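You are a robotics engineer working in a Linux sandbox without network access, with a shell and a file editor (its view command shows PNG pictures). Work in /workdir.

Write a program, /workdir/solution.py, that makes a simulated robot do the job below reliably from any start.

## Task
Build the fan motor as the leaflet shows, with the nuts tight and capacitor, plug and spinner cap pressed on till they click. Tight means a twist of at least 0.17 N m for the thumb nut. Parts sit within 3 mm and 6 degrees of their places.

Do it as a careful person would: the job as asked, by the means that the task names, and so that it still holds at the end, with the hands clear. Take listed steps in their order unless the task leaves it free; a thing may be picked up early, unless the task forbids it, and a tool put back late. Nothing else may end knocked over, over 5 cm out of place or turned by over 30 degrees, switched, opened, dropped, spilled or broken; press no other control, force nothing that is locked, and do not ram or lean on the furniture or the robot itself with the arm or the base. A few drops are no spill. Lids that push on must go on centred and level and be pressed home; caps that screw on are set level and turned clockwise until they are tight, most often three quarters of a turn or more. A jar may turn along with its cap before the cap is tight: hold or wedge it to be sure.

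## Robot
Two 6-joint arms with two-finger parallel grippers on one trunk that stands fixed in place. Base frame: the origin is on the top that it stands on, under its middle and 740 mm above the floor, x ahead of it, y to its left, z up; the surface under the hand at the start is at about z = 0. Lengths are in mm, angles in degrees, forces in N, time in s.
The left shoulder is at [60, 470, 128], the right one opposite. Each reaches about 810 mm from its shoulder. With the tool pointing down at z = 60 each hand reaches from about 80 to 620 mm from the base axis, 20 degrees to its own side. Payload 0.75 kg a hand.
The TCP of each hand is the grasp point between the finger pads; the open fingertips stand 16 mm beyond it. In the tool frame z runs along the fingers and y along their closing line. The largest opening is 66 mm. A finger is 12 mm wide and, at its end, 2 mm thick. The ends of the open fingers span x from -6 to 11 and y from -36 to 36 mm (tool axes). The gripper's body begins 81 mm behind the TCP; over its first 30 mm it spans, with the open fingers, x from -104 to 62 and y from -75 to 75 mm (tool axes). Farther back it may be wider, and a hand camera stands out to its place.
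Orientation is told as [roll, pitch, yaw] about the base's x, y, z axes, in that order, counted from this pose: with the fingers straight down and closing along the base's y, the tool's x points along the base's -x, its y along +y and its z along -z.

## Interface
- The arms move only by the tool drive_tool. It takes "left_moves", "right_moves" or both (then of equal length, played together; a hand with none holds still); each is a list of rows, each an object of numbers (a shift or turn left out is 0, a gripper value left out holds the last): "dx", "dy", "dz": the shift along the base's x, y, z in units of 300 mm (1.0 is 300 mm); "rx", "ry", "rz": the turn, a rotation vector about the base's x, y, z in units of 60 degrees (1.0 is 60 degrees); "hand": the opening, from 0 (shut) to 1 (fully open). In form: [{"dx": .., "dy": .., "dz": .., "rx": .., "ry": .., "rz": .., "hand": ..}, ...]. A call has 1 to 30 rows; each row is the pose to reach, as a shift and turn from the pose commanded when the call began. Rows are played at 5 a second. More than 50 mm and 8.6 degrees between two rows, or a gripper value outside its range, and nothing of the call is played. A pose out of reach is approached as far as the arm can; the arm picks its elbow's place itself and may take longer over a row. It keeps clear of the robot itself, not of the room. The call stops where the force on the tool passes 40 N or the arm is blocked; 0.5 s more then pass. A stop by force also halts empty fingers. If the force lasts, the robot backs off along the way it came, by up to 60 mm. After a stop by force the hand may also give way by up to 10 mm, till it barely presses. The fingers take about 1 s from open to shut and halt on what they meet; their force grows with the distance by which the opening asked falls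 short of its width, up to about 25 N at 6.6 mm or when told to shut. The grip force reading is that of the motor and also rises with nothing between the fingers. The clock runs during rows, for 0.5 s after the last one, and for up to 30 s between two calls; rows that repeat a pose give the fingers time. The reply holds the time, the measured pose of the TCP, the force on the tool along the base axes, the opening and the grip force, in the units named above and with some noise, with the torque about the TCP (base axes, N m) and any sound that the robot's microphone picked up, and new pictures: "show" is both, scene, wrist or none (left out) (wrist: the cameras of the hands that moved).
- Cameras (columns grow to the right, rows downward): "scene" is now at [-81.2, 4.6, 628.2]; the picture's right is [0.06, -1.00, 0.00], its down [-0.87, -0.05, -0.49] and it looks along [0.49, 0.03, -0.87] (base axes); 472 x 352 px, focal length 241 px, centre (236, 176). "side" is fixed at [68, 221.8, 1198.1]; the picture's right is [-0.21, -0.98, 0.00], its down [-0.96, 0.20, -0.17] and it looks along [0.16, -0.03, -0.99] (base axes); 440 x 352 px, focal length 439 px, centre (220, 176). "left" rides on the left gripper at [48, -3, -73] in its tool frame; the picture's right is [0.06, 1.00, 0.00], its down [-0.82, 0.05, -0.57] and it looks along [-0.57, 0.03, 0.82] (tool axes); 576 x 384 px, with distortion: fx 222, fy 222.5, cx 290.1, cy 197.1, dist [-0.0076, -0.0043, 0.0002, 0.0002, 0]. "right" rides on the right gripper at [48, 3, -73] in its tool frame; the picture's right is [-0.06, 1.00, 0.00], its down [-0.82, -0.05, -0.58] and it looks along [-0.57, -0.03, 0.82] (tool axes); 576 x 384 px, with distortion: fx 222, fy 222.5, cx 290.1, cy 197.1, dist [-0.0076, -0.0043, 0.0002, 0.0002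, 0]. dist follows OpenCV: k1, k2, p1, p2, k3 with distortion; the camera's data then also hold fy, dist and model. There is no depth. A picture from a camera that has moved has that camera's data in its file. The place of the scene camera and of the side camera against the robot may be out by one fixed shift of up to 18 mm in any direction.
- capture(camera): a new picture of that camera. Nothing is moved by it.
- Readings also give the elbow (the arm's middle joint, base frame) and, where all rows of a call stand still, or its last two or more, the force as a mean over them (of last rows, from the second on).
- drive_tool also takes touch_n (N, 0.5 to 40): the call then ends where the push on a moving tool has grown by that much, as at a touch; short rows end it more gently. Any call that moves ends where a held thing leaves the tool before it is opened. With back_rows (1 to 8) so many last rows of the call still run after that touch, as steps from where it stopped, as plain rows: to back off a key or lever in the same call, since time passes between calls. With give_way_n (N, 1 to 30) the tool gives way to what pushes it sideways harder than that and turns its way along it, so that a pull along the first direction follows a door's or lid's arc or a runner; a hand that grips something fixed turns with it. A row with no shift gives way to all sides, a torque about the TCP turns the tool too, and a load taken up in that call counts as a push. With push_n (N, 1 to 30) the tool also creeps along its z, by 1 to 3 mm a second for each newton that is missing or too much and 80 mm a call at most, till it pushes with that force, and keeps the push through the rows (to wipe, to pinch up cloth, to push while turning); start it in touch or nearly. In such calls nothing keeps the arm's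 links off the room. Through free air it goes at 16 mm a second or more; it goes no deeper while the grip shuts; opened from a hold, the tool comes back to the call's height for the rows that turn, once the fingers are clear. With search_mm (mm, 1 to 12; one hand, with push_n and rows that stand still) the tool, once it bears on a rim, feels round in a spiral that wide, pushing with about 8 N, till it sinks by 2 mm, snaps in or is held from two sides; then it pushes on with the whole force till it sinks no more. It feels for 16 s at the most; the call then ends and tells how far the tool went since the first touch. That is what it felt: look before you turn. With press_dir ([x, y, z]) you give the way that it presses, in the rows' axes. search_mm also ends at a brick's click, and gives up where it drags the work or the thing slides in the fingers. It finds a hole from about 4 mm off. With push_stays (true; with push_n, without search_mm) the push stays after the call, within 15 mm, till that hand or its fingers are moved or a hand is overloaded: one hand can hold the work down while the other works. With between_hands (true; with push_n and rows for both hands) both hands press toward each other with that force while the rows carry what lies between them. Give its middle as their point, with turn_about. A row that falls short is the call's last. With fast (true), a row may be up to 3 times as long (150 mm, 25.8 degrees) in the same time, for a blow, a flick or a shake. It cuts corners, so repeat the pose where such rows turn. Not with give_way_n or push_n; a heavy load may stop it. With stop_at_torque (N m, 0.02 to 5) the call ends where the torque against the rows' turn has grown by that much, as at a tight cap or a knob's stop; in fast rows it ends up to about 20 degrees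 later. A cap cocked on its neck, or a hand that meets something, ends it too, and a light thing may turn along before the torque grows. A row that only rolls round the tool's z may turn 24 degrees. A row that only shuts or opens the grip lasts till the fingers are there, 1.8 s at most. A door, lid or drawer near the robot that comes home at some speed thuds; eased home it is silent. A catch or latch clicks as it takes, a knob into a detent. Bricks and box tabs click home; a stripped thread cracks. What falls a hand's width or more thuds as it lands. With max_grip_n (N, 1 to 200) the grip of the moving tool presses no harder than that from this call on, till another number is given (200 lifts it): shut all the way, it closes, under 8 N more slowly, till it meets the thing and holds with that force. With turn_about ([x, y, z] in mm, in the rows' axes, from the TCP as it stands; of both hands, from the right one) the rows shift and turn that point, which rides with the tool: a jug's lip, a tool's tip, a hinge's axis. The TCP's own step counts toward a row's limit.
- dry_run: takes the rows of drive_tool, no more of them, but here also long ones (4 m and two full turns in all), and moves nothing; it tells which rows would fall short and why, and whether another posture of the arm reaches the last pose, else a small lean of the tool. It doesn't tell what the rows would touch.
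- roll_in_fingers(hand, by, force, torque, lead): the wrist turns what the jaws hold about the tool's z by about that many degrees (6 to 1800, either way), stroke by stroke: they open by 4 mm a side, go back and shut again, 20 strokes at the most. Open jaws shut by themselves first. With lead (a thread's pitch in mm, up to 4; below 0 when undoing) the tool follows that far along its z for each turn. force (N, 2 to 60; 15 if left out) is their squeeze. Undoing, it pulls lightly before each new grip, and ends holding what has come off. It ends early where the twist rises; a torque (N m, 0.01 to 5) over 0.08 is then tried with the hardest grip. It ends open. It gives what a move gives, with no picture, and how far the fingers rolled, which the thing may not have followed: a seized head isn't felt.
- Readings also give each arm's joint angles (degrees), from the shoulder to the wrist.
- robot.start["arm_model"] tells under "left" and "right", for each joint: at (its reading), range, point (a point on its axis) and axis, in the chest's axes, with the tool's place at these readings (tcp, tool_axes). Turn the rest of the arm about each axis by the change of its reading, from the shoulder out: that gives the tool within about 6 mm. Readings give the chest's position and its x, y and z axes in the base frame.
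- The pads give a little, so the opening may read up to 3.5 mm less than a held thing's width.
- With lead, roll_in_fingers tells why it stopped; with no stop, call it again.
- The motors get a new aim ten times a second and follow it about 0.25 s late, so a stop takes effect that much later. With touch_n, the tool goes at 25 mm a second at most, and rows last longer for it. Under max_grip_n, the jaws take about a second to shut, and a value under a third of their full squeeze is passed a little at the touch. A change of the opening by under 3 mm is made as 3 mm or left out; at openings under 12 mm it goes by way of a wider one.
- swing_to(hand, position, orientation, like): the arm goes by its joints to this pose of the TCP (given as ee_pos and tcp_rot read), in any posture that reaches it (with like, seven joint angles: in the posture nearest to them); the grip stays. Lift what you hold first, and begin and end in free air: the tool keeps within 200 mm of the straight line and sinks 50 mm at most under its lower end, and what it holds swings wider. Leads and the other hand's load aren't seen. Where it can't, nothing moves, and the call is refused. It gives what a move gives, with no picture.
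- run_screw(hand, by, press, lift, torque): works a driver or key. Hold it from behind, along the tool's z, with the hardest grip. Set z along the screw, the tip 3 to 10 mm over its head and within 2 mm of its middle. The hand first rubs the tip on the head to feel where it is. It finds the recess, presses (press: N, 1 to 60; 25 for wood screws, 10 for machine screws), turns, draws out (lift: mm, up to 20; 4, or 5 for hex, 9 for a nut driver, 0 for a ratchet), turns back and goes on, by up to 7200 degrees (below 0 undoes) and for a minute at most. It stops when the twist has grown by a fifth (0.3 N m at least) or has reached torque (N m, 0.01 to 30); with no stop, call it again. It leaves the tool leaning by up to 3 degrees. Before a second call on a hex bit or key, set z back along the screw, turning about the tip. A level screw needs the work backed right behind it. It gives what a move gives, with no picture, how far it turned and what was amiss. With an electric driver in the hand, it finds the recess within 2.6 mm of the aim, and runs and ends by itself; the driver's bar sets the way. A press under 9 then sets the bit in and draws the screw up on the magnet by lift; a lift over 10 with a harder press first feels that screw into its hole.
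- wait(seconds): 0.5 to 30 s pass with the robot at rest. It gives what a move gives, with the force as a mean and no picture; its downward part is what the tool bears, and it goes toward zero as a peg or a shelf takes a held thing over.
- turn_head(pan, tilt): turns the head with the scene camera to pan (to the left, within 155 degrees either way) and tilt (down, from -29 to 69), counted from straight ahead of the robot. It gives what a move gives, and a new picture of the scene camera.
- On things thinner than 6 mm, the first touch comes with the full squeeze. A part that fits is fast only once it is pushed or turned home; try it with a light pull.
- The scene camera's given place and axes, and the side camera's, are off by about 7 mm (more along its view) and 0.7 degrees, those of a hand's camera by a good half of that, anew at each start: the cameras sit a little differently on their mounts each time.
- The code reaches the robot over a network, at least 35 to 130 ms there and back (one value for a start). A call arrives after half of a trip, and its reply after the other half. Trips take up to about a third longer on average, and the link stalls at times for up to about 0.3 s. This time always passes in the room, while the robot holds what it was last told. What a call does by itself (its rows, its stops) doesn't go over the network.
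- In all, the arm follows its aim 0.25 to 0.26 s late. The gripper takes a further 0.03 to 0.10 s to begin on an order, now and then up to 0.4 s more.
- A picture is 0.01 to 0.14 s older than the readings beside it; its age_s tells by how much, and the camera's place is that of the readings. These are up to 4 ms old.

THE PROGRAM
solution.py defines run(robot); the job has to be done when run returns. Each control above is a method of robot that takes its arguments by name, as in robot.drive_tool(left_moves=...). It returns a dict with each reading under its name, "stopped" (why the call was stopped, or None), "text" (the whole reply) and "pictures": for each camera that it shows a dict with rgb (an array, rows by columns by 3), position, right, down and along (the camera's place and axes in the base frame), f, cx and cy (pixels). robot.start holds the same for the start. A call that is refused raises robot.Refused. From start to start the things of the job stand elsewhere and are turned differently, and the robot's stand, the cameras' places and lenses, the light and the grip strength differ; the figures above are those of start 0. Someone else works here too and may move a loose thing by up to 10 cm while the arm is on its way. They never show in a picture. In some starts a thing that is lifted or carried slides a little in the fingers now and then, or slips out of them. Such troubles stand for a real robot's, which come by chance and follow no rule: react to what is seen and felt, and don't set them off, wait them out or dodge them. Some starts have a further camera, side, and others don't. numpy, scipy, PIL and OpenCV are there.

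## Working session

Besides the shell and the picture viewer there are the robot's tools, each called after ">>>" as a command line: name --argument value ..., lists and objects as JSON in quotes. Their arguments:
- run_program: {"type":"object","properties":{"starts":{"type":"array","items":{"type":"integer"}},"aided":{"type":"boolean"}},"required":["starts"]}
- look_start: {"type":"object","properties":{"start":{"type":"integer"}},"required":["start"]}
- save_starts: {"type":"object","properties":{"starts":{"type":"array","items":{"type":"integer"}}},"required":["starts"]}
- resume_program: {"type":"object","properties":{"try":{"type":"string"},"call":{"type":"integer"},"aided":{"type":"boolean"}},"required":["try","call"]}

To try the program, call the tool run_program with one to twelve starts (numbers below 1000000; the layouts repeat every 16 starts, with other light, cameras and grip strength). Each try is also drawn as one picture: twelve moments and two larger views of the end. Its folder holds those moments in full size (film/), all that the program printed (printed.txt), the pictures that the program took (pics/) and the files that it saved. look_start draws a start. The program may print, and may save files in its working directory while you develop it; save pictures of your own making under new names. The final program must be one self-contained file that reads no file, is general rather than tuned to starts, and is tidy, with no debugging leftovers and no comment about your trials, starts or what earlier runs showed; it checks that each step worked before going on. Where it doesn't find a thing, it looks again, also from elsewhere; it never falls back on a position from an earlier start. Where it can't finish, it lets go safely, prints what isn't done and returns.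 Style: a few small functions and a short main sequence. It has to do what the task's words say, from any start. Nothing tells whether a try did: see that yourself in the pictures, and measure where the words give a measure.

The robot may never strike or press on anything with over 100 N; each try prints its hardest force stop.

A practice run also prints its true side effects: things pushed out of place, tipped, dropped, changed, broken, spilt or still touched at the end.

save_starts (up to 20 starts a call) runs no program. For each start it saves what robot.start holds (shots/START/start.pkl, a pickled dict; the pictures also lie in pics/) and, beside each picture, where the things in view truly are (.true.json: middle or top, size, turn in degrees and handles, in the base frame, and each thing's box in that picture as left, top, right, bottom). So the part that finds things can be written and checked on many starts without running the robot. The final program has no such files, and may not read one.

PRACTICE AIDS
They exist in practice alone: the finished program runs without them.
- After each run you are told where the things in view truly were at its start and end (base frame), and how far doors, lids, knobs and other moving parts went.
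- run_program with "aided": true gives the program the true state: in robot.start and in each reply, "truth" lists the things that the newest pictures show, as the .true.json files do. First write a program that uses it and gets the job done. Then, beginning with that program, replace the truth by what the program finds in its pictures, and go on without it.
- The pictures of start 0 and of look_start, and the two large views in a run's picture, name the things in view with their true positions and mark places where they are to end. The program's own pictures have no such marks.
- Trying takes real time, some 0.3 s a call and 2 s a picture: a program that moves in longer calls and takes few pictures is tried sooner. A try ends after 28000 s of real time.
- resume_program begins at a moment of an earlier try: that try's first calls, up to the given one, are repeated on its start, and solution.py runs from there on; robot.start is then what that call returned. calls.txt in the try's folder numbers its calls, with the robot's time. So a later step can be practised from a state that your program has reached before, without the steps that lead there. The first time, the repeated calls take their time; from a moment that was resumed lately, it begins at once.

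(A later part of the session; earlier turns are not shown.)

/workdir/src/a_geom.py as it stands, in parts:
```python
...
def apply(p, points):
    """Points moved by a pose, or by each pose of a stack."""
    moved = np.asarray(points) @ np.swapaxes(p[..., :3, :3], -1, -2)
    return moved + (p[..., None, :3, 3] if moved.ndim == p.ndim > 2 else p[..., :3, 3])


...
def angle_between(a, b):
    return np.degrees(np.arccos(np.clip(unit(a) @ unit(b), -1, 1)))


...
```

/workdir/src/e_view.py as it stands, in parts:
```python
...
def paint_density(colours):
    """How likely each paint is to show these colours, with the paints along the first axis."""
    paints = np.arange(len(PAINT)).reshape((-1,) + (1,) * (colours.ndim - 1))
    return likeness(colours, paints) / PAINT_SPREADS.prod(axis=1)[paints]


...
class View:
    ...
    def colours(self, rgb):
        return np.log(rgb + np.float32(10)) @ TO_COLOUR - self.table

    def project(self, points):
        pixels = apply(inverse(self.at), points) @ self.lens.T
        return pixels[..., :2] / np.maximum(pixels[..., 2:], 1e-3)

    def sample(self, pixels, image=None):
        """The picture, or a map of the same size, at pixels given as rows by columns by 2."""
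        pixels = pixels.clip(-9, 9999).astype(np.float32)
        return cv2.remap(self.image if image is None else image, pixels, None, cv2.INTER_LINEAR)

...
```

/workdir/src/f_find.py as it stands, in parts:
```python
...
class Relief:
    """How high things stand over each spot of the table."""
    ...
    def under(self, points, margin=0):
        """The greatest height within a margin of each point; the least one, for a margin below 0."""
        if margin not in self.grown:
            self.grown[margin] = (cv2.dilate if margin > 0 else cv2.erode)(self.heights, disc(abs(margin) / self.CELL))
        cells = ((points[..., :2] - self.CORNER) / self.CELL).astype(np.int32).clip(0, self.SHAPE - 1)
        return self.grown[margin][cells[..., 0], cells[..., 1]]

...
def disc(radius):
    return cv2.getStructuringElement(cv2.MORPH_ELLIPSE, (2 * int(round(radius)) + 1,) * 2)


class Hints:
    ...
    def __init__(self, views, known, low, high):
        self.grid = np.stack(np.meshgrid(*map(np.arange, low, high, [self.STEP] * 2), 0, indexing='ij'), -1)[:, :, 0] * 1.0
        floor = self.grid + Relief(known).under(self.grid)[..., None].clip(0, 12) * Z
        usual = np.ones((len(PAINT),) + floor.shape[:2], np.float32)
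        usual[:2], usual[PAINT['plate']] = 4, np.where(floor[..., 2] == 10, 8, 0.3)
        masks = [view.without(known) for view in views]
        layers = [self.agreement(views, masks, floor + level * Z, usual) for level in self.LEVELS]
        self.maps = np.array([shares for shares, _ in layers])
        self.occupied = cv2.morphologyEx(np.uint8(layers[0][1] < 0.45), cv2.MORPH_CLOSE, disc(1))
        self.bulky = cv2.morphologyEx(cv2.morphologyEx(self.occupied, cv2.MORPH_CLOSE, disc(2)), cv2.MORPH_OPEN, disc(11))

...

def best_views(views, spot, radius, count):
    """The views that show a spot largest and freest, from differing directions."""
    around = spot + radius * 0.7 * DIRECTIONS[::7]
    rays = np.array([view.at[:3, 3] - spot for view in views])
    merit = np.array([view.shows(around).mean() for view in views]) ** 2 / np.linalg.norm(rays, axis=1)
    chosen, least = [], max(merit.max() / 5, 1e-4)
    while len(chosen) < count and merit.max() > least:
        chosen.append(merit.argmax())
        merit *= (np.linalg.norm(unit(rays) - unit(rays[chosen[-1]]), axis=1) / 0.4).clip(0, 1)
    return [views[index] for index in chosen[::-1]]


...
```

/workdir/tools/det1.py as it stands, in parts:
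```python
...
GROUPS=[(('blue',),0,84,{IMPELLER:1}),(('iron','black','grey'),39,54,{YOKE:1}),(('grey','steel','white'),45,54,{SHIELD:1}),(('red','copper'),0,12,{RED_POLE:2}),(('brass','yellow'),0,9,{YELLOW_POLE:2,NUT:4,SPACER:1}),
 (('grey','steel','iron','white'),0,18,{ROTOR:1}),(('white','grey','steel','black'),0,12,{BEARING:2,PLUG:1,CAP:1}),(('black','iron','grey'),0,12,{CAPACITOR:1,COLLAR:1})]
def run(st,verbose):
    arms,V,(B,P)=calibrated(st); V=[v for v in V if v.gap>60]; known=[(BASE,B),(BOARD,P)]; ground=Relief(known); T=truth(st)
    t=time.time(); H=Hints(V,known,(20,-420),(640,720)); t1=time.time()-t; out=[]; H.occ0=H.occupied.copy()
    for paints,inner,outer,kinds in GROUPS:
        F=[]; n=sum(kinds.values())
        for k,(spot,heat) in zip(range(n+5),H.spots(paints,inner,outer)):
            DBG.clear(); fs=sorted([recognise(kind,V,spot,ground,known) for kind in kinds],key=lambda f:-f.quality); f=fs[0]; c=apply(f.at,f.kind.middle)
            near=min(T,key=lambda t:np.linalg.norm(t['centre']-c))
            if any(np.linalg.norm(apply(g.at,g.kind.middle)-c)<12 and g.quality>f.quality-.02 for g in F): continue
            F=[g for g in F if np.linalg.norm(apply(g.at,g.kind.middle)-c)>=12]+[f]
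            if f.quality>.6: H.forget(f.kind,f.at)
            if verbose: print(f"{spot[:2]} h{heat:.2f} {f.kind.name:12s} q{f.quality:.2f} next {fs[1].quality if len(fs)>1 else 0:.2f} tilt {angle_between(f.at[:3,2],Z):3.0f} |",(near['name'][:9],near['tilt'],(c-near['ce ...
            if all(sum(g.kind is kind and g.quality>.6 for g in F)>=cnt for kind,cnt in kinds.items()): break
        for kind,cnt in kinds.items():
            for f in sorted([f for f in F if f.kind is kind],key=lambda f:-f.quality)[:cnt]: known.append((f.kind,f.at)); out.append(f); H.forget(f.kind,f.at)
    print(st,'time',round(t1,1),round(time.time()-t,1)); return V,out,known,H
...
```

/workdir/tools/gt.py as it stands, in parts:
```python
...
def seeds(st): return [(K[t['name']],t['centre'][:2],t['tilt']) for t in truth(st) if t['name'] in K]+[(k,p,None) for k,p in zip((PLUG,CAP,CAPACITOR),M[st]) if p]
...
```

View /workdir/view/m.png

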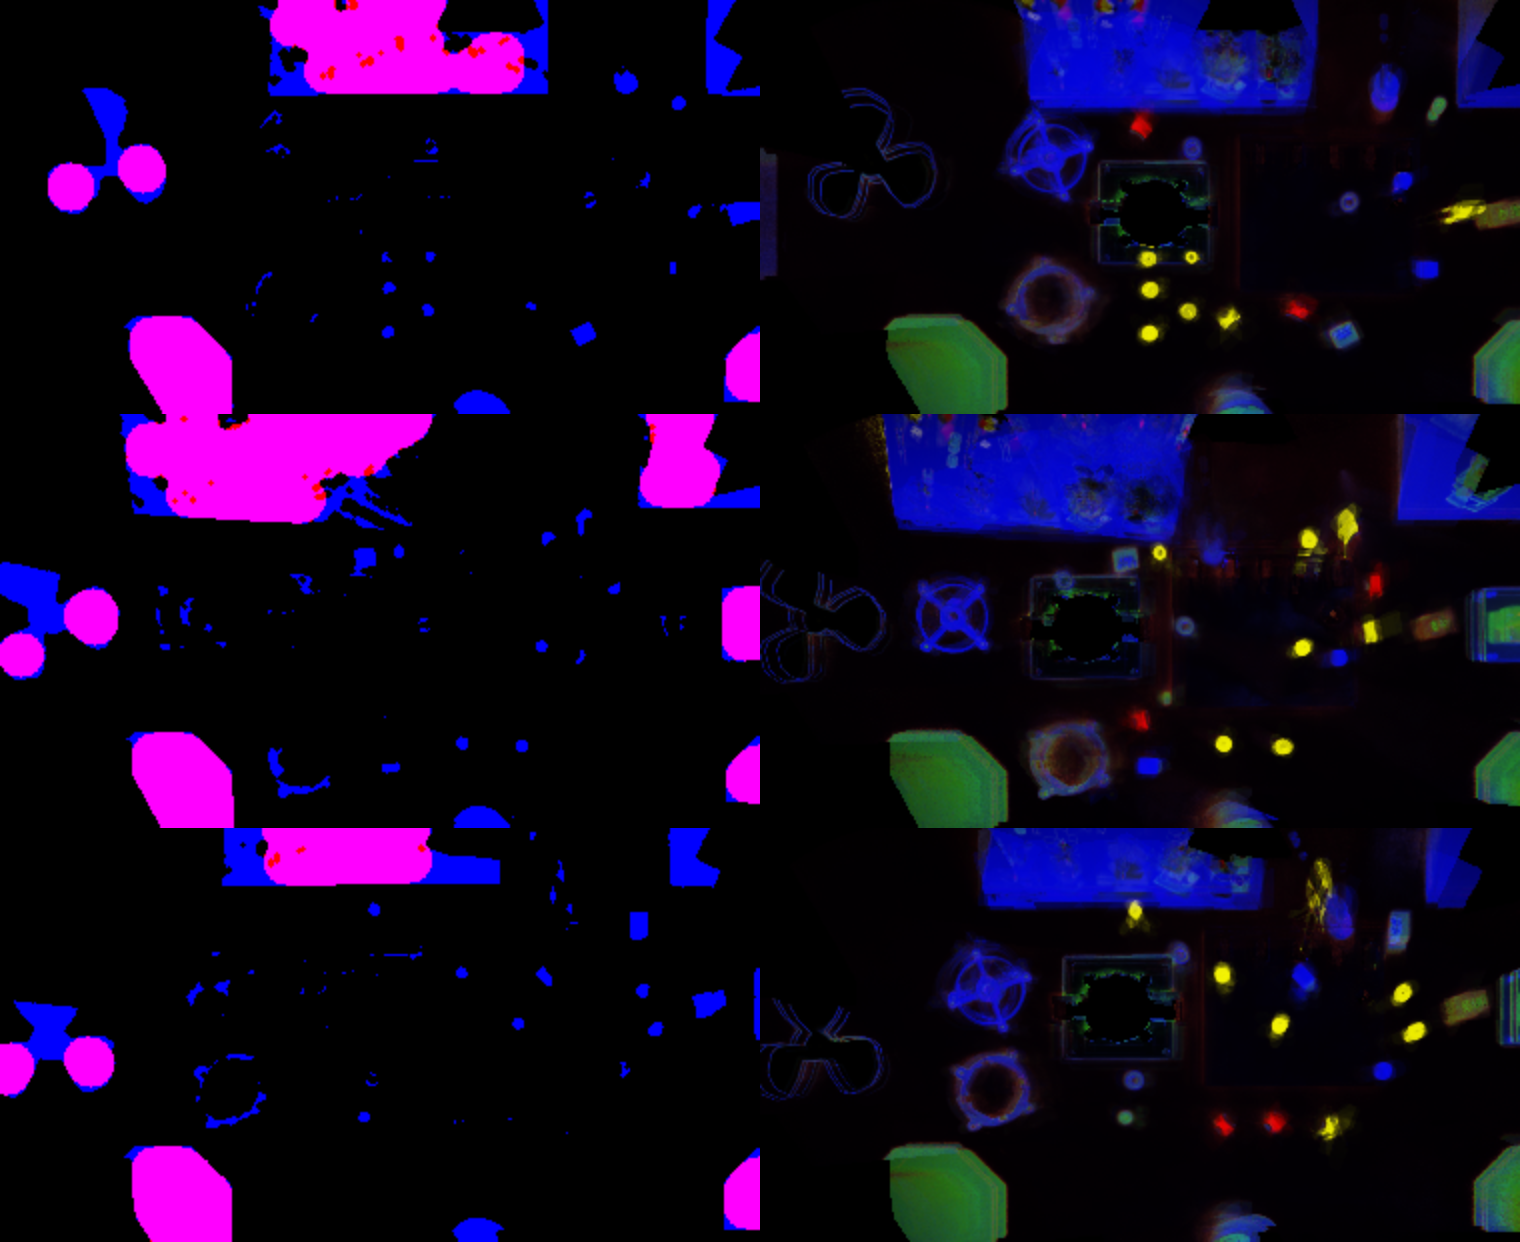

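```bash
cd /workdir; python3 - <<'E'
s=open('/workdir/src/f_find.py').read()
i=s.index("        layers = ["); j=s.index('def best_views')
s=s[:i]+'''        self.maps = np.array([self.agreement(views, masks, floor + level * Z, usual) for level in self.LEVELS])
        self.occupied = np.uint8(np.sum(self.maps[0] * (usual <= 1), axis=0) > 0.3)
        self.bulky = cv2.morphologyEx(cv2.morphologyEx(self.occupied, cv2.MORPH_CLOSE, disc(1)), cv2.MORPH_OPEN, disc(9))
        self.bulky = cv2.dilate(self.bulky, disc(4)) & self.occupied

    def agreement(self, views, masks, points, usual):
        total, weights = np.zeros_like(usual), np.zeros_like(usual[0])
        for view, mask in zip(views, masks):
            pixels, rays = view.project(points), view.at[:3, 3] - points
            weight = view.sample(pixels, mask) * np.float32(rays[..., 2] * 250 / np.einsum('...i,...i', rays, rays)) ** 2
            seen = weight > 0.1
            density = paint_density(view.colours(view.sample(pixels)[seen])) * usual[:, seen]
            total[:, seen] += weight[seen] * np.sqrt(density / (density.sum(axis=0) + 2))
            weights[seen] += weight[seen]
        return (total / (weights + 0.05)) ** 2

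    def forget(self, kind, at):
        footprint = Relief([(kind, at)]).under(self.grid, 4.5) > 0
        self.maps[:, :, footprint], self.occupied[footprint], self.bulky[footprint] = 0, 0, 0

    def spots(self, paints, inner, outer):
        """Places with these paints in a ring around them and little beside it, the likeliest first."""
        radius = np.hypot(*np.mgrid[-outer - 12:outer + 13:self.STEP, -outer - 12:outer + 13:self.STEP])
        band, beside = (inner <= radius) & (radius <= outer), np.abs(radius - (inner + outer) / 2) < (outer - inner) / 2 + 12
        kernel = band / band.sum() - 0.6 * (beside & ~band) / (beside & ~band).sum()
        allowed = 1.0 - cv2.dilate(self.bulky, disc(1 + inner / self.STEP / 2)) * (outer < 60)
        while True:
            heat = self.maps[:, [PAINT[name] for name in paints]].sum(axis=1).max(axis=0)
            heat = cv2.filter2D(heat, -1, kernel, borderType=cv2.BORDER_REPLICATE) * allowed
            if heat.max() < 0.03:
                return
            spot = self.grid[np.unravel_index(heat.argmax(), heat.shape)]
            allowed[np.linalg.norm(self.grid - spot, axis=2) < outer + 6] = 0
            yield spot, heat.max()


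'''+s[j:]
open('/workdir/src/f_find.py','w').write(s)
E
cat > tools/det2.py <<'E'
from det1 import *
from gt import seeds
for st in map(int,sys.argv[1:]):
    V,out,known,H=run(st,False); T=seeds(st); line=''
    for f in out:
        c=apply(f.at,f.kind.middle); m=[t for t in T if t[0] is f.kind and np.linalg.norm(t[1]-c[:2])<12]; t=angle_between(f.at[:3,2],Z); t=min(t,180-t) if len(f.kind.alike) in (6,8,48) else t
        line+=f" {f.kind.name[:5]} {f.quality:.2f}"+('' if m and (m[0][2] is None or abs(m[0][2]-t)<12) else f'(TILT {t:.0f} vs {m[0][2]})' if m else f'(FALSE {c[:2].round()})')
    print(st,len(out),line)
E
(python3 tools/det2.py 0 1 2 4 & python3 tools/det2.py 5 6 7 8; wait)
```

```text
5 time 1.4 31.6
5 19  impel 0.96(FALSE [341. 639.]) stato 0.72 end s 0.91 red p 0.69 red p 0.64 yello 0.72 yello 0.66 thumb 1.13 thumb 1.11 thumb 1.09 thumb 1.06 space 0.97 rotor 0.65 beari 0.91 beari 0.76(FALSE [ 504. -245.]) plug 0.97(FALSE [112. 133.]) spinn 0.97 capac 0.92 drive 0.75(FALSE [213. 110.])
6 time 1.7 21.4
6 19  impel 0.92(FALSE [334. 545.]) stato 0.58 end s 0.81 red p 0.78 red p 0.64 yello 0.82 yello 0.61 thumb 1.24 thumb 1.18 thumb 1.08 thumb 0.87 space 0.89 rotor 0.73 beari 1.02 beari 0.94 plug 1.06 spinn 0.96 capac 0.89 drive 1.10
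7 time 1.2 24.6
7 18  impel 1.00(FALSE [349. 537.]) stato 0.74 end s 0.91 red p 0.74 red p 0.73 yello 0.72 yello 0.67 thumb 1.15 thumb 1.14 thumb 1.07 thumb 0.98 space 0.93 rotor 0.26(FALSE [ 490. -378.]) beari 1.06 beari 0.98 spinn 1.06(FALSE [104.  76.]) capac 0.96 drive 0.81
8 time 1.5 33.0
8 18  impel 1.05(FALSE [324. 632.]) stato 0.75 end s 0.77 red p 0.72 red p 0.68 yello 0.75 yello 0.53 thumb 1.27 thumb 1.24 thumb 1.15 thumb 1.13 space 1.11 rotor 0.76 beari 1.07 beari 1.01 spinn 1.04 capac 0.59(FALSE [  90. -372.]) drive 1.00
0 time 2.1 35.8
0 19  impel 1.03(FALSE [391. 541.]) stato 0.73 end s 0.97 red p 0.70 red p 0.65 yello 0.68 yello 0.66 thumb 1.20 thumb 1.14 thumb 1.10 thumb 0.81 space 0.95 rotor 0.75 beari 0.62(FALSE [ 139. -161.]) beari 0.40(FALSE [ 479. -298.]) plug 1.09 spinn 0.94 capac 0.61(FALSE [ 144. -423.]) drive 0.92(FALSE [ 335. -165.])
1 time 1.5 22.0
1 19  impel 1.05 stato 0.79 end s 0.78 red p 0.79 red p 0.74 yello 0.70 yello 0.68 thumb 1.14 thumb 1.12 thumb 1.12 thumb 0.92 space 1.00 rotor 0.68 beari 0.88(TILT 1 vs 21) beari 0.63(FALSE [ 400. -304.]) plug 0.98 spinn 0.97 capac 0.72 drive 0.96
2 time 2.0 32.5
2 18  impel 1.00 stato 0.66 end s 1.00 red p 0.74 red p 0.70 yello 0.79 yello 0.74 thumb 1.21 thumb 1.17 thumb 1.15 thumb 0.83 space 1.01 rotor 0.68 beari 1.08 beari 0.42(FALSE [58. 84.]) plug 0.96 spinn 1.15 capac 0.86
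4 time 1.6 24.7
4 19  impel 1.04 stato 0.76 end s 0.94 red p 0.79 red p 0.77 yello 0.81 yello 0.66 thumb 1.12 thumb 1.08 thumb 1.05 thumb 0.81 space 0.94 rotor 0.78 beari 0.92 beari 0.83(FALSE [494. 323.]) plug 0.87 spinn 0.82 capac 0.93 drive 1.04
```

```bash
cd /workdir; python3 - <<'E'
s=open('tools/det1.py').read()
s=s.replace(""" (('grey','steel','iron','white'),0,18,{ROTOR:1}),(('white','grey','steel','black'),0,12,{BEARING:2,PLUG:1,CAP:1}),(('black','iron','grey'),0,12,{CAPACITOR:1,COLLAR:1})]""",""" (('white','grey','steel','black','iron'),0,15,{ROTOR:1,BEARING:2,PLUG:1,CAP:1,CAPACITOR:1,COLLAR:1})]""")
s=s.replace("range(n+5)","range(n+7)").replace("""next {fs[1].quality if len(fs)>1 else 0:.2f}""","""next {fs[1].kind.name[:5] if len(fs)>1 else ''} {fs[1].quality if len(fs)>1 else 0:.2f}""").replace("if verbose: print","if verbose and n==7: print").replace("if d[0]==f.kind.name]","if d[0] in (f.kind.name,fs[1].kind.name)]")
open('tools/det1.py','w').write(s)
E
(python3 tools/det1.py 7 > /tmp/a; python3 tools/det1.py 2 >> /tmp/a ) & python3 -m cProfile -o /tmp/prof tools/det1.py 8; wait; cat /tmp/a; python3 -c "
import pstats; pstats.Stats('/tmp/prof').sort_stats('cumtime').print_stats(28)" | grep -E "src|numpy" | cut -c1-130 | head -30
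```

```text
[344. -60.] h0.76 thumb nut    q1.25 next space 0.76 tilt   0 | ('thumb nut', 0, array([ 3.9,  0.4, -1.6])) | [0.68 0.18 0.39] [0.32 0.08 0.36] [0.36 0.08 0.36]
[419.  24.] h0.75 thumb nut    q1.13 next space 0.65 tilt   0 | ('thumb nut', 0, array([ 2.3,  1.9, -0.7])) | [0.6  0.15 0.38] [0.25 0.04 0.36] [0.26 0.04 0.37]
[515. 156.] h0.73 spacer       q1.13 next thumb 0.67 tilt   0 | ('brass spa', 0, array([2.3, 2.1, 0.1])) | [0.33 0.1  0.23] [0.32 0.11 0.17] [0.61 0.19 0.33]
[ 389. -246.] h0.70 thumb nut    q1.14 next space 0.77 tilt   1 | ('thumb nut', 0, array([ 3.6,  1.3, -0.5])) | [0.65 0.18 0.32] [0.34 0.1  0.32] [0.42 0.08 0.31]
[ 335. -267.] h0.70 thumb nut    q1.27 next space 0.94 tilt   0 | ('thumb nut', 0, array([ 3.6,  0.4, -0.5])) | [0.71 0.18 0.38] [0.49 0.1  0.36]
[ 188. -135.] h0.56 yellow pole  q0.76 next space 0.51 tilt   0 | ('yellow wo', 0, array([ 2.8,  0. , -0.8])) | [0.48 0.16 0.11] [0.48 0.16 0.12] [0.36 0.01 0.15] [ 0.32 -0.01  0.16]
[ 560. -132.] h0.36 yellow pole  q0.47 next thumb 0.36 tilt  90 | ('yellow wo', 90, array([ 3.1,  2.4, -0.2])) | [0.32 0.12 0.03] [0.31 0.1  0.03] [0.3  0.02 0.04] [0.33 0.01 0.04]
[ 530. -114.] h0.32 yellow pole  q0.52 next space 0.47 tilt  90 | ('yellow wo', 90, array([ 3.3,  1.6, -0.4])) | [0.31 0.15 0.07] [0.31 0.14 0.07] [0.31 0.02 0.13] [0.33 0.04 0.15]
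[ 275. -216.] h0.70 spinner cap  q1.03 next plug 0.60 tilt   0 |  | [0.29 0.03 0.17] [0.33 0.09 0.22] [0.62 0.14 0.28]
[416. -96.] h0.64 spinner cap  q0.94 next plug 0.91 tilt  90 |  | [0.52 0.18 0.2 ] [0.5  0.1  0.34]
[260. 156.] h0.60 bearing      q1.07 next drive 1.04 tilt   0 | ('motor bea', 0, array([ 1.7,  0.8, -1.4])) | [0.58 0.28 0.21] [0.53 0.2  0.31]
[ 500. -240.] h0.59 capacitor    q0.98 next drive 0.80 tilt  90 |  | [0.51 0.19 0.27] [0.4  0.04 0.36] [0.37 0.04 0.37]
[449.  90.] h0.55 bearing      q0.99 next drive 0.88 tilt  23 | ('motor bea', 21, array([ 3.3,  1.7, -1.2])) | [0.43 0.2  0.14] [0.6  0.26 0.17] [0.45 0.17 0.26]
[ 488. -156.] h0.51 rotor        q0.74 next capac 0.33 tilt   1 | ('rotor', 0, array([ 5.6,  3.3, -3.4])) | [0.49 0.18 0.07] [ 0.28 -0.01  0.05] [ 0.3  -0.03  0.1 ]
[ 47. -30.] h0.50 capacitor    q0.53 next beari 0.47 tilt 163 |  | [0.21 0.01 0.26] [ 0.25 -0.08  0.17] [0.27 0.02 0.18] [0.25 0.03 0.29]
[206. 171.] h0.48 drive collar q1.03 next beari 0.32 tilt   0 | ('drive col', 0, array([ 2.1,  1.1, -0.7])) | [0.23 0.09 0.  ] [ 0.21  0.06 -0.03] [0.57 0.19 0.27]
[  53. -366.] h0.45 capacitor    q0.52 next drive 0.46 tilt 179 |  | [0.2  0.01 0.31] [ 0.21 -0.    0.32] [ 0.19 -0.1   0.37] [ 0.19 -0.09  0.37]
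[ 542. -294.] h0.44 spinner cap  q0.89 next beari 0.81 tilt  85 |  | [0.43 0.08 0.22] [0.52 0.13 0.21] [ 0.39 -0.03  0.45] [0.51 0.   0.42]
[ 101. -366.] h0.44 capacitor    q0.57 next drive 0.45 tilt 180 |  | [0.25 0.01 0.32] [ 0.18 -0.03  0.37] [ 0.18 -0.1   0.36] [ 0.2  -0.1   0.39]
[533. 105.] h0.44 bearing      q0.95 next spinn 0.80 tilt  39 |  | [ 0.22 -0.11  0.2 ] [0.6  0.22 0.17] [0.38 0.01 0.4 ] [ 0.24 -0.07  0.27]
[536.  81.] h0.47 bearing      q1.05 next spinn 0.88 tilt 141 |  | [ 0.18 -0.05  0.22] [0.62 0.29 0.18] [ 0.32 -0.03  0.37] [0.49 0.05 0.38]
[533.  51.] h0.45 bearing      q0.89 next spinn 0.69 tilt  44 |  | [ 0.2  -0.08  0.18] [0.55 0.21 0.18] [ 0.28 -0.03  0.39] [ 0.33 -0.03  0.43]
8 time 1.4 54.9
[ 359. -135.] h0.78 thumb nut    q1.16 next space 0.75 tilt   0 | ('thumb nut', 0, array([-1.3,  0.1, -2.2])) | [0.65 0.15 0.36] [0.28 0.06 0.34] [0.38 0.05 0.37]
[164.  96.] h0.76 thumb nut    q0.98 next space 0.67 tilt   0 | ('thumb nut', 0, array([-3.1, -0.9, -0.1])) | [0.5  0.13 0.34] [0.27 0.07 0.33] [0.29 0.04 0.32]
[449. -24.] h0.71 thumb nut    q1.09 next space 0.82 tilt   0 | ('thumb nut', 0, array([-3.1,  0.2,  0.3])) | [0.59 0.11 0.38] [0.31 0.02 0.35] [0.43 0.08 0.35]
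[ 140. -135.] h0.66 spacer       q0.90 next thumb 0.47 tilt   0 | ('brass spa', 0, array([-0.9, -1.4,  0.1])) | [0.3  0.12 0.04] [0.3  0.09 0.02] [0.56 0.18 0.15]
[ 317. -219.] h0.66 yellow pole  q0.72 next space 0.61 tilt   0 | ('yellow wo', 0, array([-0.5, -0.3, -2.1])) | [0.45 0.15 0.13] [0.44 0.15 0.13] [0.39 0.03 0.19] [0.36 0.03 0.2 ]
[ 437. -330.] h0.65 thumb nut    q1.13 next space 0.91 tilt   0 | ('thumb nut', 0, array([-1.6,  1.3, -0.4])) | [0.66 0.13 0.34] [0.48 0.08 0.35]
[ 236. -129.] h0.58 yellow pole  q0.66 next space 0.33 tilt   0 | ('yellow wo', 0, array([-1.4, -0.2, -1.9])) | [0.42 0.08 0.16] [0.43 0.08 0.16] [ 0.31  0.02 -0.  ] [0.32 0.02 0.03]
[104.  75.] h0.75 spinner cap  q1.06 next plug 1.05 tilt  90 |  | [0.56 0.2  0.28] [0.5  0.14 0.42]
[182. 153.] h0.67 bearing      q1.06 next drive 1.05 tilt   1 | ('motor bea', 0, array([-3.1, -0.3, -1.1])) | [0.61 0.25 0.2 ] [0.54 0.18 0.33]
[ 230. -198.] h0.64 bearing      q0.99 next drive 0.97 tilt   0 | ('motor bea', 0, array([-1.3, -0.8, -0.9])) | [0.57 0.26 0.15] [0.54 0.19 0.23]
[ 479. -300.] h0.62 spinner cap  q1.02 next plug 0.67 tilt   0 |  | [0.37 0.06 0.17] [0.4  0.08 0.23] [0.62 0.12 0.28]
[305. -15.] h0.61 capacitor    q0.95 next drive 0.70 tilt  90 |  | [0.52 0.14 0.29] [0.34 0.   0.35] [0.36 0.04 0.34]
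[146. -27.] h0.58 rotor        q0.70 next spinn 0.60 tilt  89 | ('rotor', 90, array([-1.8, -0.6, -0.2])) | [0.42 0.18 0.1 ] [ 0.31 -0.01  0.3 ] [ 0.31 -0.04  0.29]
[ 491. -345.] h0.47 spinner cap  q0.82 next plug 0.67 tilt  63 |  | [ 0.33 -0.04  0.34] [0.36 0.02 0.33] [ 0.35 -0.03  0.43] [0.44 0.03 0.39]
[38. -9.] h0.47 rotor        q0.56 next capac 0.54 tilt  92 |  | [0.31 0.19 0.06] [ 0.23 -0.01  0.32] [ 0.22 -0.02  0.33]
[ 491. -384.] h0.46 bearing      q0.65 next spinn 0.57 tilt 135 |  | [ 0.18 -0.11  0.19] [0.4  0.15 0.14] [ 0.23 -0.1   0.44] [ 0.25 -0.05  0.39]
[485. 306.] h0.45 spinner cap  q0.90 next plug 0.76 tilt  90 |  | [0.39 0.05 0.32] [0.37 0.06 0.31] [0.44 0.01 0.45]
[488. 330.] h0.52 spinner cap  q0.85 next plug 0.77 tilt 163 |  | [0.38 0.06 0.29] [0.45 0.05 0.31] [0.39 0.02 0.39] [0.47 0.03 0.39]
[488. 270.] h0.49 spinner cap  q0.92 next beari 0.74 tilt  90 |  | [0.31 0.04 0.23] [0.44 0.18 0.17] [0.45 0.03 0.43]
[485. 249.] h0.47 spinner cap  q0.80 next plug 0.71 tilt  91 |  | [0.37 0.01 0.33] [0.35 0.01 0.31] [ 0.36 -0.04  0.44] [ 0.44 -0.02  0.43]
[485. 219.] h0.52 spinner cap  q0.71 next beari 0.67 tilt  67 |  | [ 0.24 -0.03  0.24] [0.42 0.09 0.2 ] [ 0.31 -0.06  0.45] [ 0.37 -0.02  0.4 ]
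7 time 1.3 45.5
[383.  66.] h0.79 spacer       q1.03 next thumb 0.53 tilt   0 | ('brass spa', 0, array([-0.7, -1.2, -0.7])) | [0.26 0.08 0.17] [0.3  0.1  0.18] [0.55 0.17 0.31]
[ 308. -228.] h0.75 thumb nut    q1.22 next space 0.85 tilt   0 | ('thumb nut', 0, array([ 0.3, -0.3, -0.1])) | [0.67 0.16 0.38] [0.41 0.09 0.36]
[ 221. -348.] h0.70 thumb nut    q0.85 next space 0.68 tilt  54 | ('thumb nut', 50, array([ 1.4, -0.9,  0.8])) | [0.37 0.02 0.27] [0.53 0.09 0.27] [0.39 0.02 0.27] [0.39 0.02 0.25]
[ 365. -276.] h0.67 yellow pole  q0.74 next thumb 0.37 tilt   0 | ('yellow wo', 0, array([ 0.5, -0.4, -0.1])) | [0.43 0.16 0.14] [0.44 0.17 0.15] [0.28 0.04 0.05] [ 0.27 -0.03  0.11]
[ 341. -372.] h0.66 thumb nut    q1.13 next space 0.86 tilt   0 | ('thumb nut', 0, array([ 1. , -0.5,  0.1])) | [0.65 0.12 0.36] [0.42 0.08 0.36]
[ 254. -249.] h0.65 yellow pole  q0.80 next thumb 0.32 tilt   0 | ('yellow wo', 0, array([ 0.9, -0.8, -0.4])) | [0.46 0.19 0.14] [0.47 0.19 0.14] [ 0.23 -0.03  0.12] [ 0.23 -0.01  0.12]
[  83. -135.] h0.64 thumb nut    q1.16 next space 0.77 tilt   0 | ('thumb nut', 0, array([-0.5, -2.3, -0.1])) | [0.6  0.19 0.36] [0.31 0.11 0.35] [0.34 0.08 0.36]
[116. -15.] h0.71 bearing      q1.09 next drive 0.89 tilt   0 | ('motor bea', 0, array([ 0.1, -2.7, -1.4])) | [0.62 0.28 0.19] [0.42 0.19 0.28]
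[374.  -3.] h0.71 plug         q0.96 next spinn 0.85 tilt  90 |  | [0.53 0.18 0.24] [0.39 0.08 0.38] [0.4  0.08 0.35]
[ 443. -174.] h0.63 spinner cap  q1.17 next plug 0.63 tilt   0 |  | [0.38 0.03 0.19] [0.37 0.07 0.23] [0.71 0.14 0.32]
[ 137. -204.] h0.59 capacitor    q0.86 next drive 0.78 tilt  85 |  | [0.4  0.09 0.27] [0.49 0.15 0.26] [0.35 0.01 0.36] [0.41 0.05 0.37]
[56. 84.] h0.55 drive collar q1.01 next beari 0.41 tilt   0 | ('drive col', 0, array([-1.8, -2.6, -1. ])) | [0.27 0.09 0.05] [0.25 0.08 0.08] [0.55 0.17 0.28]
[ 110. -255.] h0.51 rotor        q0.68 next beari 0.47 tilt   0 | ('rotor', 0, array([-0. , -3.6, -3.7])) | [0.43 0.21 0.05] [0.31 0.   0.16] [ 0.26 -0.08  0.16]
[ 449. -384.] h0.46 bearing      q0.62 next spinn 0.61 tilt 106 |  | [0.32 0.   0.18] [0.36 0.1  0.19] [ 0.32 -0.06  0.34] [ 0.32 -0.05  0.37]
2 time 1.8 36.8
      131    0.224    0.002   52.337    0.400 /workdir/src/f_find.py:100(recognise)
      208    0.290    0.001   30.212    0.145 /workdir/src/e_view.py:210(climb)
     1040    0.006    0.000   25.813    0.025 /workdir/src/e_view.py:213(rate)
     3965    0.261    0.000   25.783    0.007 /workdir/src/e_view.py:214(<genexpr>)
     3510   13.159    0.004   25.674    0.007 /workdir/src/e_view.py:192(score)
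     4060    3.191    0.001   10.786    0.003 /workdir/src/b_solid.py:74(cast)
      208    0.099    0.000    9.094    0.044 /workdir/src/e_view.py:130(fit)
      371    0.361    0.001    8.544    0.023 /workdir/src/e_view.py:155(__init__)
     2155    0.274    0.000    7.643    0.004 /workdir/src/b_solid.py:149(outline)
     3689    0.104    0.000    7.576    0.002 /workdir/src/b_solid.py:97(hidden)
     1040    0.090    0.000    7.445    0.007 /workdir/src/f_find.py:26(settle)
   109763    0.218    0.000    7.235    0.000 /workdir/src/b_solid.py:164(sketch)
     3120    0.479    0.000    5.540    0.002 /workdir/src/f_find.py:29(<genexpr>)
     2252    3.223    0.001    4.984    0.002 /workdir/src/f_find.py:19(under)
    62456    4.476    0.000    4.707    0.000 /workdir/src/a_geom.py:39(apply)
   284092    4.543    0.000    4.543    0.000 {method 'reduce' of 'numpy.ufunc' objects}
      371    0.169    0.000    4.345    0.012 /workdir/src/e_view.py:171(scenery)
      621    0.019    0.000    4.238    0.007 /workdir/src/e_view.py:79(outline)
      832    0.004    0.000    3.892    0.005 /workdir/src/f_find.py:116(<lambda>)
     2340    0.296    0.000    3.679    0.002 /workdir/src/e_view.py:110(equations)
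    28639    0.063    0.000    2.527    0.000 {method 'clip' of 'numpy.ndarray' objects}
     2340    1.173    0.001    2.176    0.001 /workdir/src/e_view.py:91(match)
```

```bash
cd /workdir; ls -la; wc -l src/*.py tools/*.py exp/*.py
```

```text
total 60
drwxr-xr-x 10 agent agent  4096 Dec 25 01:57 .
drwxr-xr-x 22 root  root   4096 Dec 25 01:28 ..
drwxr-xr-x  2 agent agent  4096 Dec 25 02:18 exp
drwxr-xr-x  2 agent agent  4096 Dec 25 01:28 pics
drwxr-xr-x 20 agent agent  4096 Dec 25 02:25 runs
drwxr-xr-x 17 agent agent  4096 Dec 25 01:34 shots
-rw-r--r--  1 agent agent 10555 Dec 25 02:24 solution.py
drwxr-xr-x  2 agent agent  4096 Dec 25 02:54 src
drwxr-xr-x  3 agent agent  4096 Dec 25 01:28 start0
drwxr-xr-x  2 agent agent  4096 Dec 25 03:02 tools
drwxr-xr-x  2 agent agent  4096 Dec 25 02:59 view
    85 src/a_geom.py
   186 src/b_solid.py
   137 src/c_models.py
   120 src/d_arm.py
   225 src/e_view.py
   125 src/f_find.py
    20 tools/an1.py
    13 tools/an2.py
    19 tools/an3.py
    20 tools/an4.py
    52 tools/cal0.py
    20 tools/cal1.py
    27 tools/cal2.py
     7 tools/cal3.py
    24 tools/det1.py
     8 tools/det2.py
    47 tools/dev.py
    19 tools/devlog.py
     2 tools/dry.py
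     6 tools/f1.py
    17 tools/f2.py
    17 tools/f3.py
    16 tools/f4.py
    32 tools/f_arm.py
    26 tools/f_base.py
     9 tools/f_base2.py
    22 tools/f_base3.py
    12 tools/f_base4.py
    45 tools/f_fing.py
    29 tools/fake.py
    11 tools/gt.py
    27 tools/kin.py
    15 tools/logs.py
    33 tools/m_base.py
    20 tools/m_board.py
    13 tools/m_board2.py
    17 tools/m_board3.py
    31 tools/m_fing.py
    59 tools/m_parts.py
    15 tools/m_pole.py
    22 tools/mont.py
    31 tools/paint.py
     4 tools/pv.py
    12 tools/shots.py
     7 tools/show.py
    37 tools/sv.py
     6 tools/t1.py
    16 tools/t2.py
     5 tools/t3.py
   108 tools/vis0.py
    17 exp/e1.py
    43 exp/e2.py
    43 exp/e3.py
    55 exp/e4.py
    15 exp/e5.py
    34 exp/lib0.py
  2083 total
```

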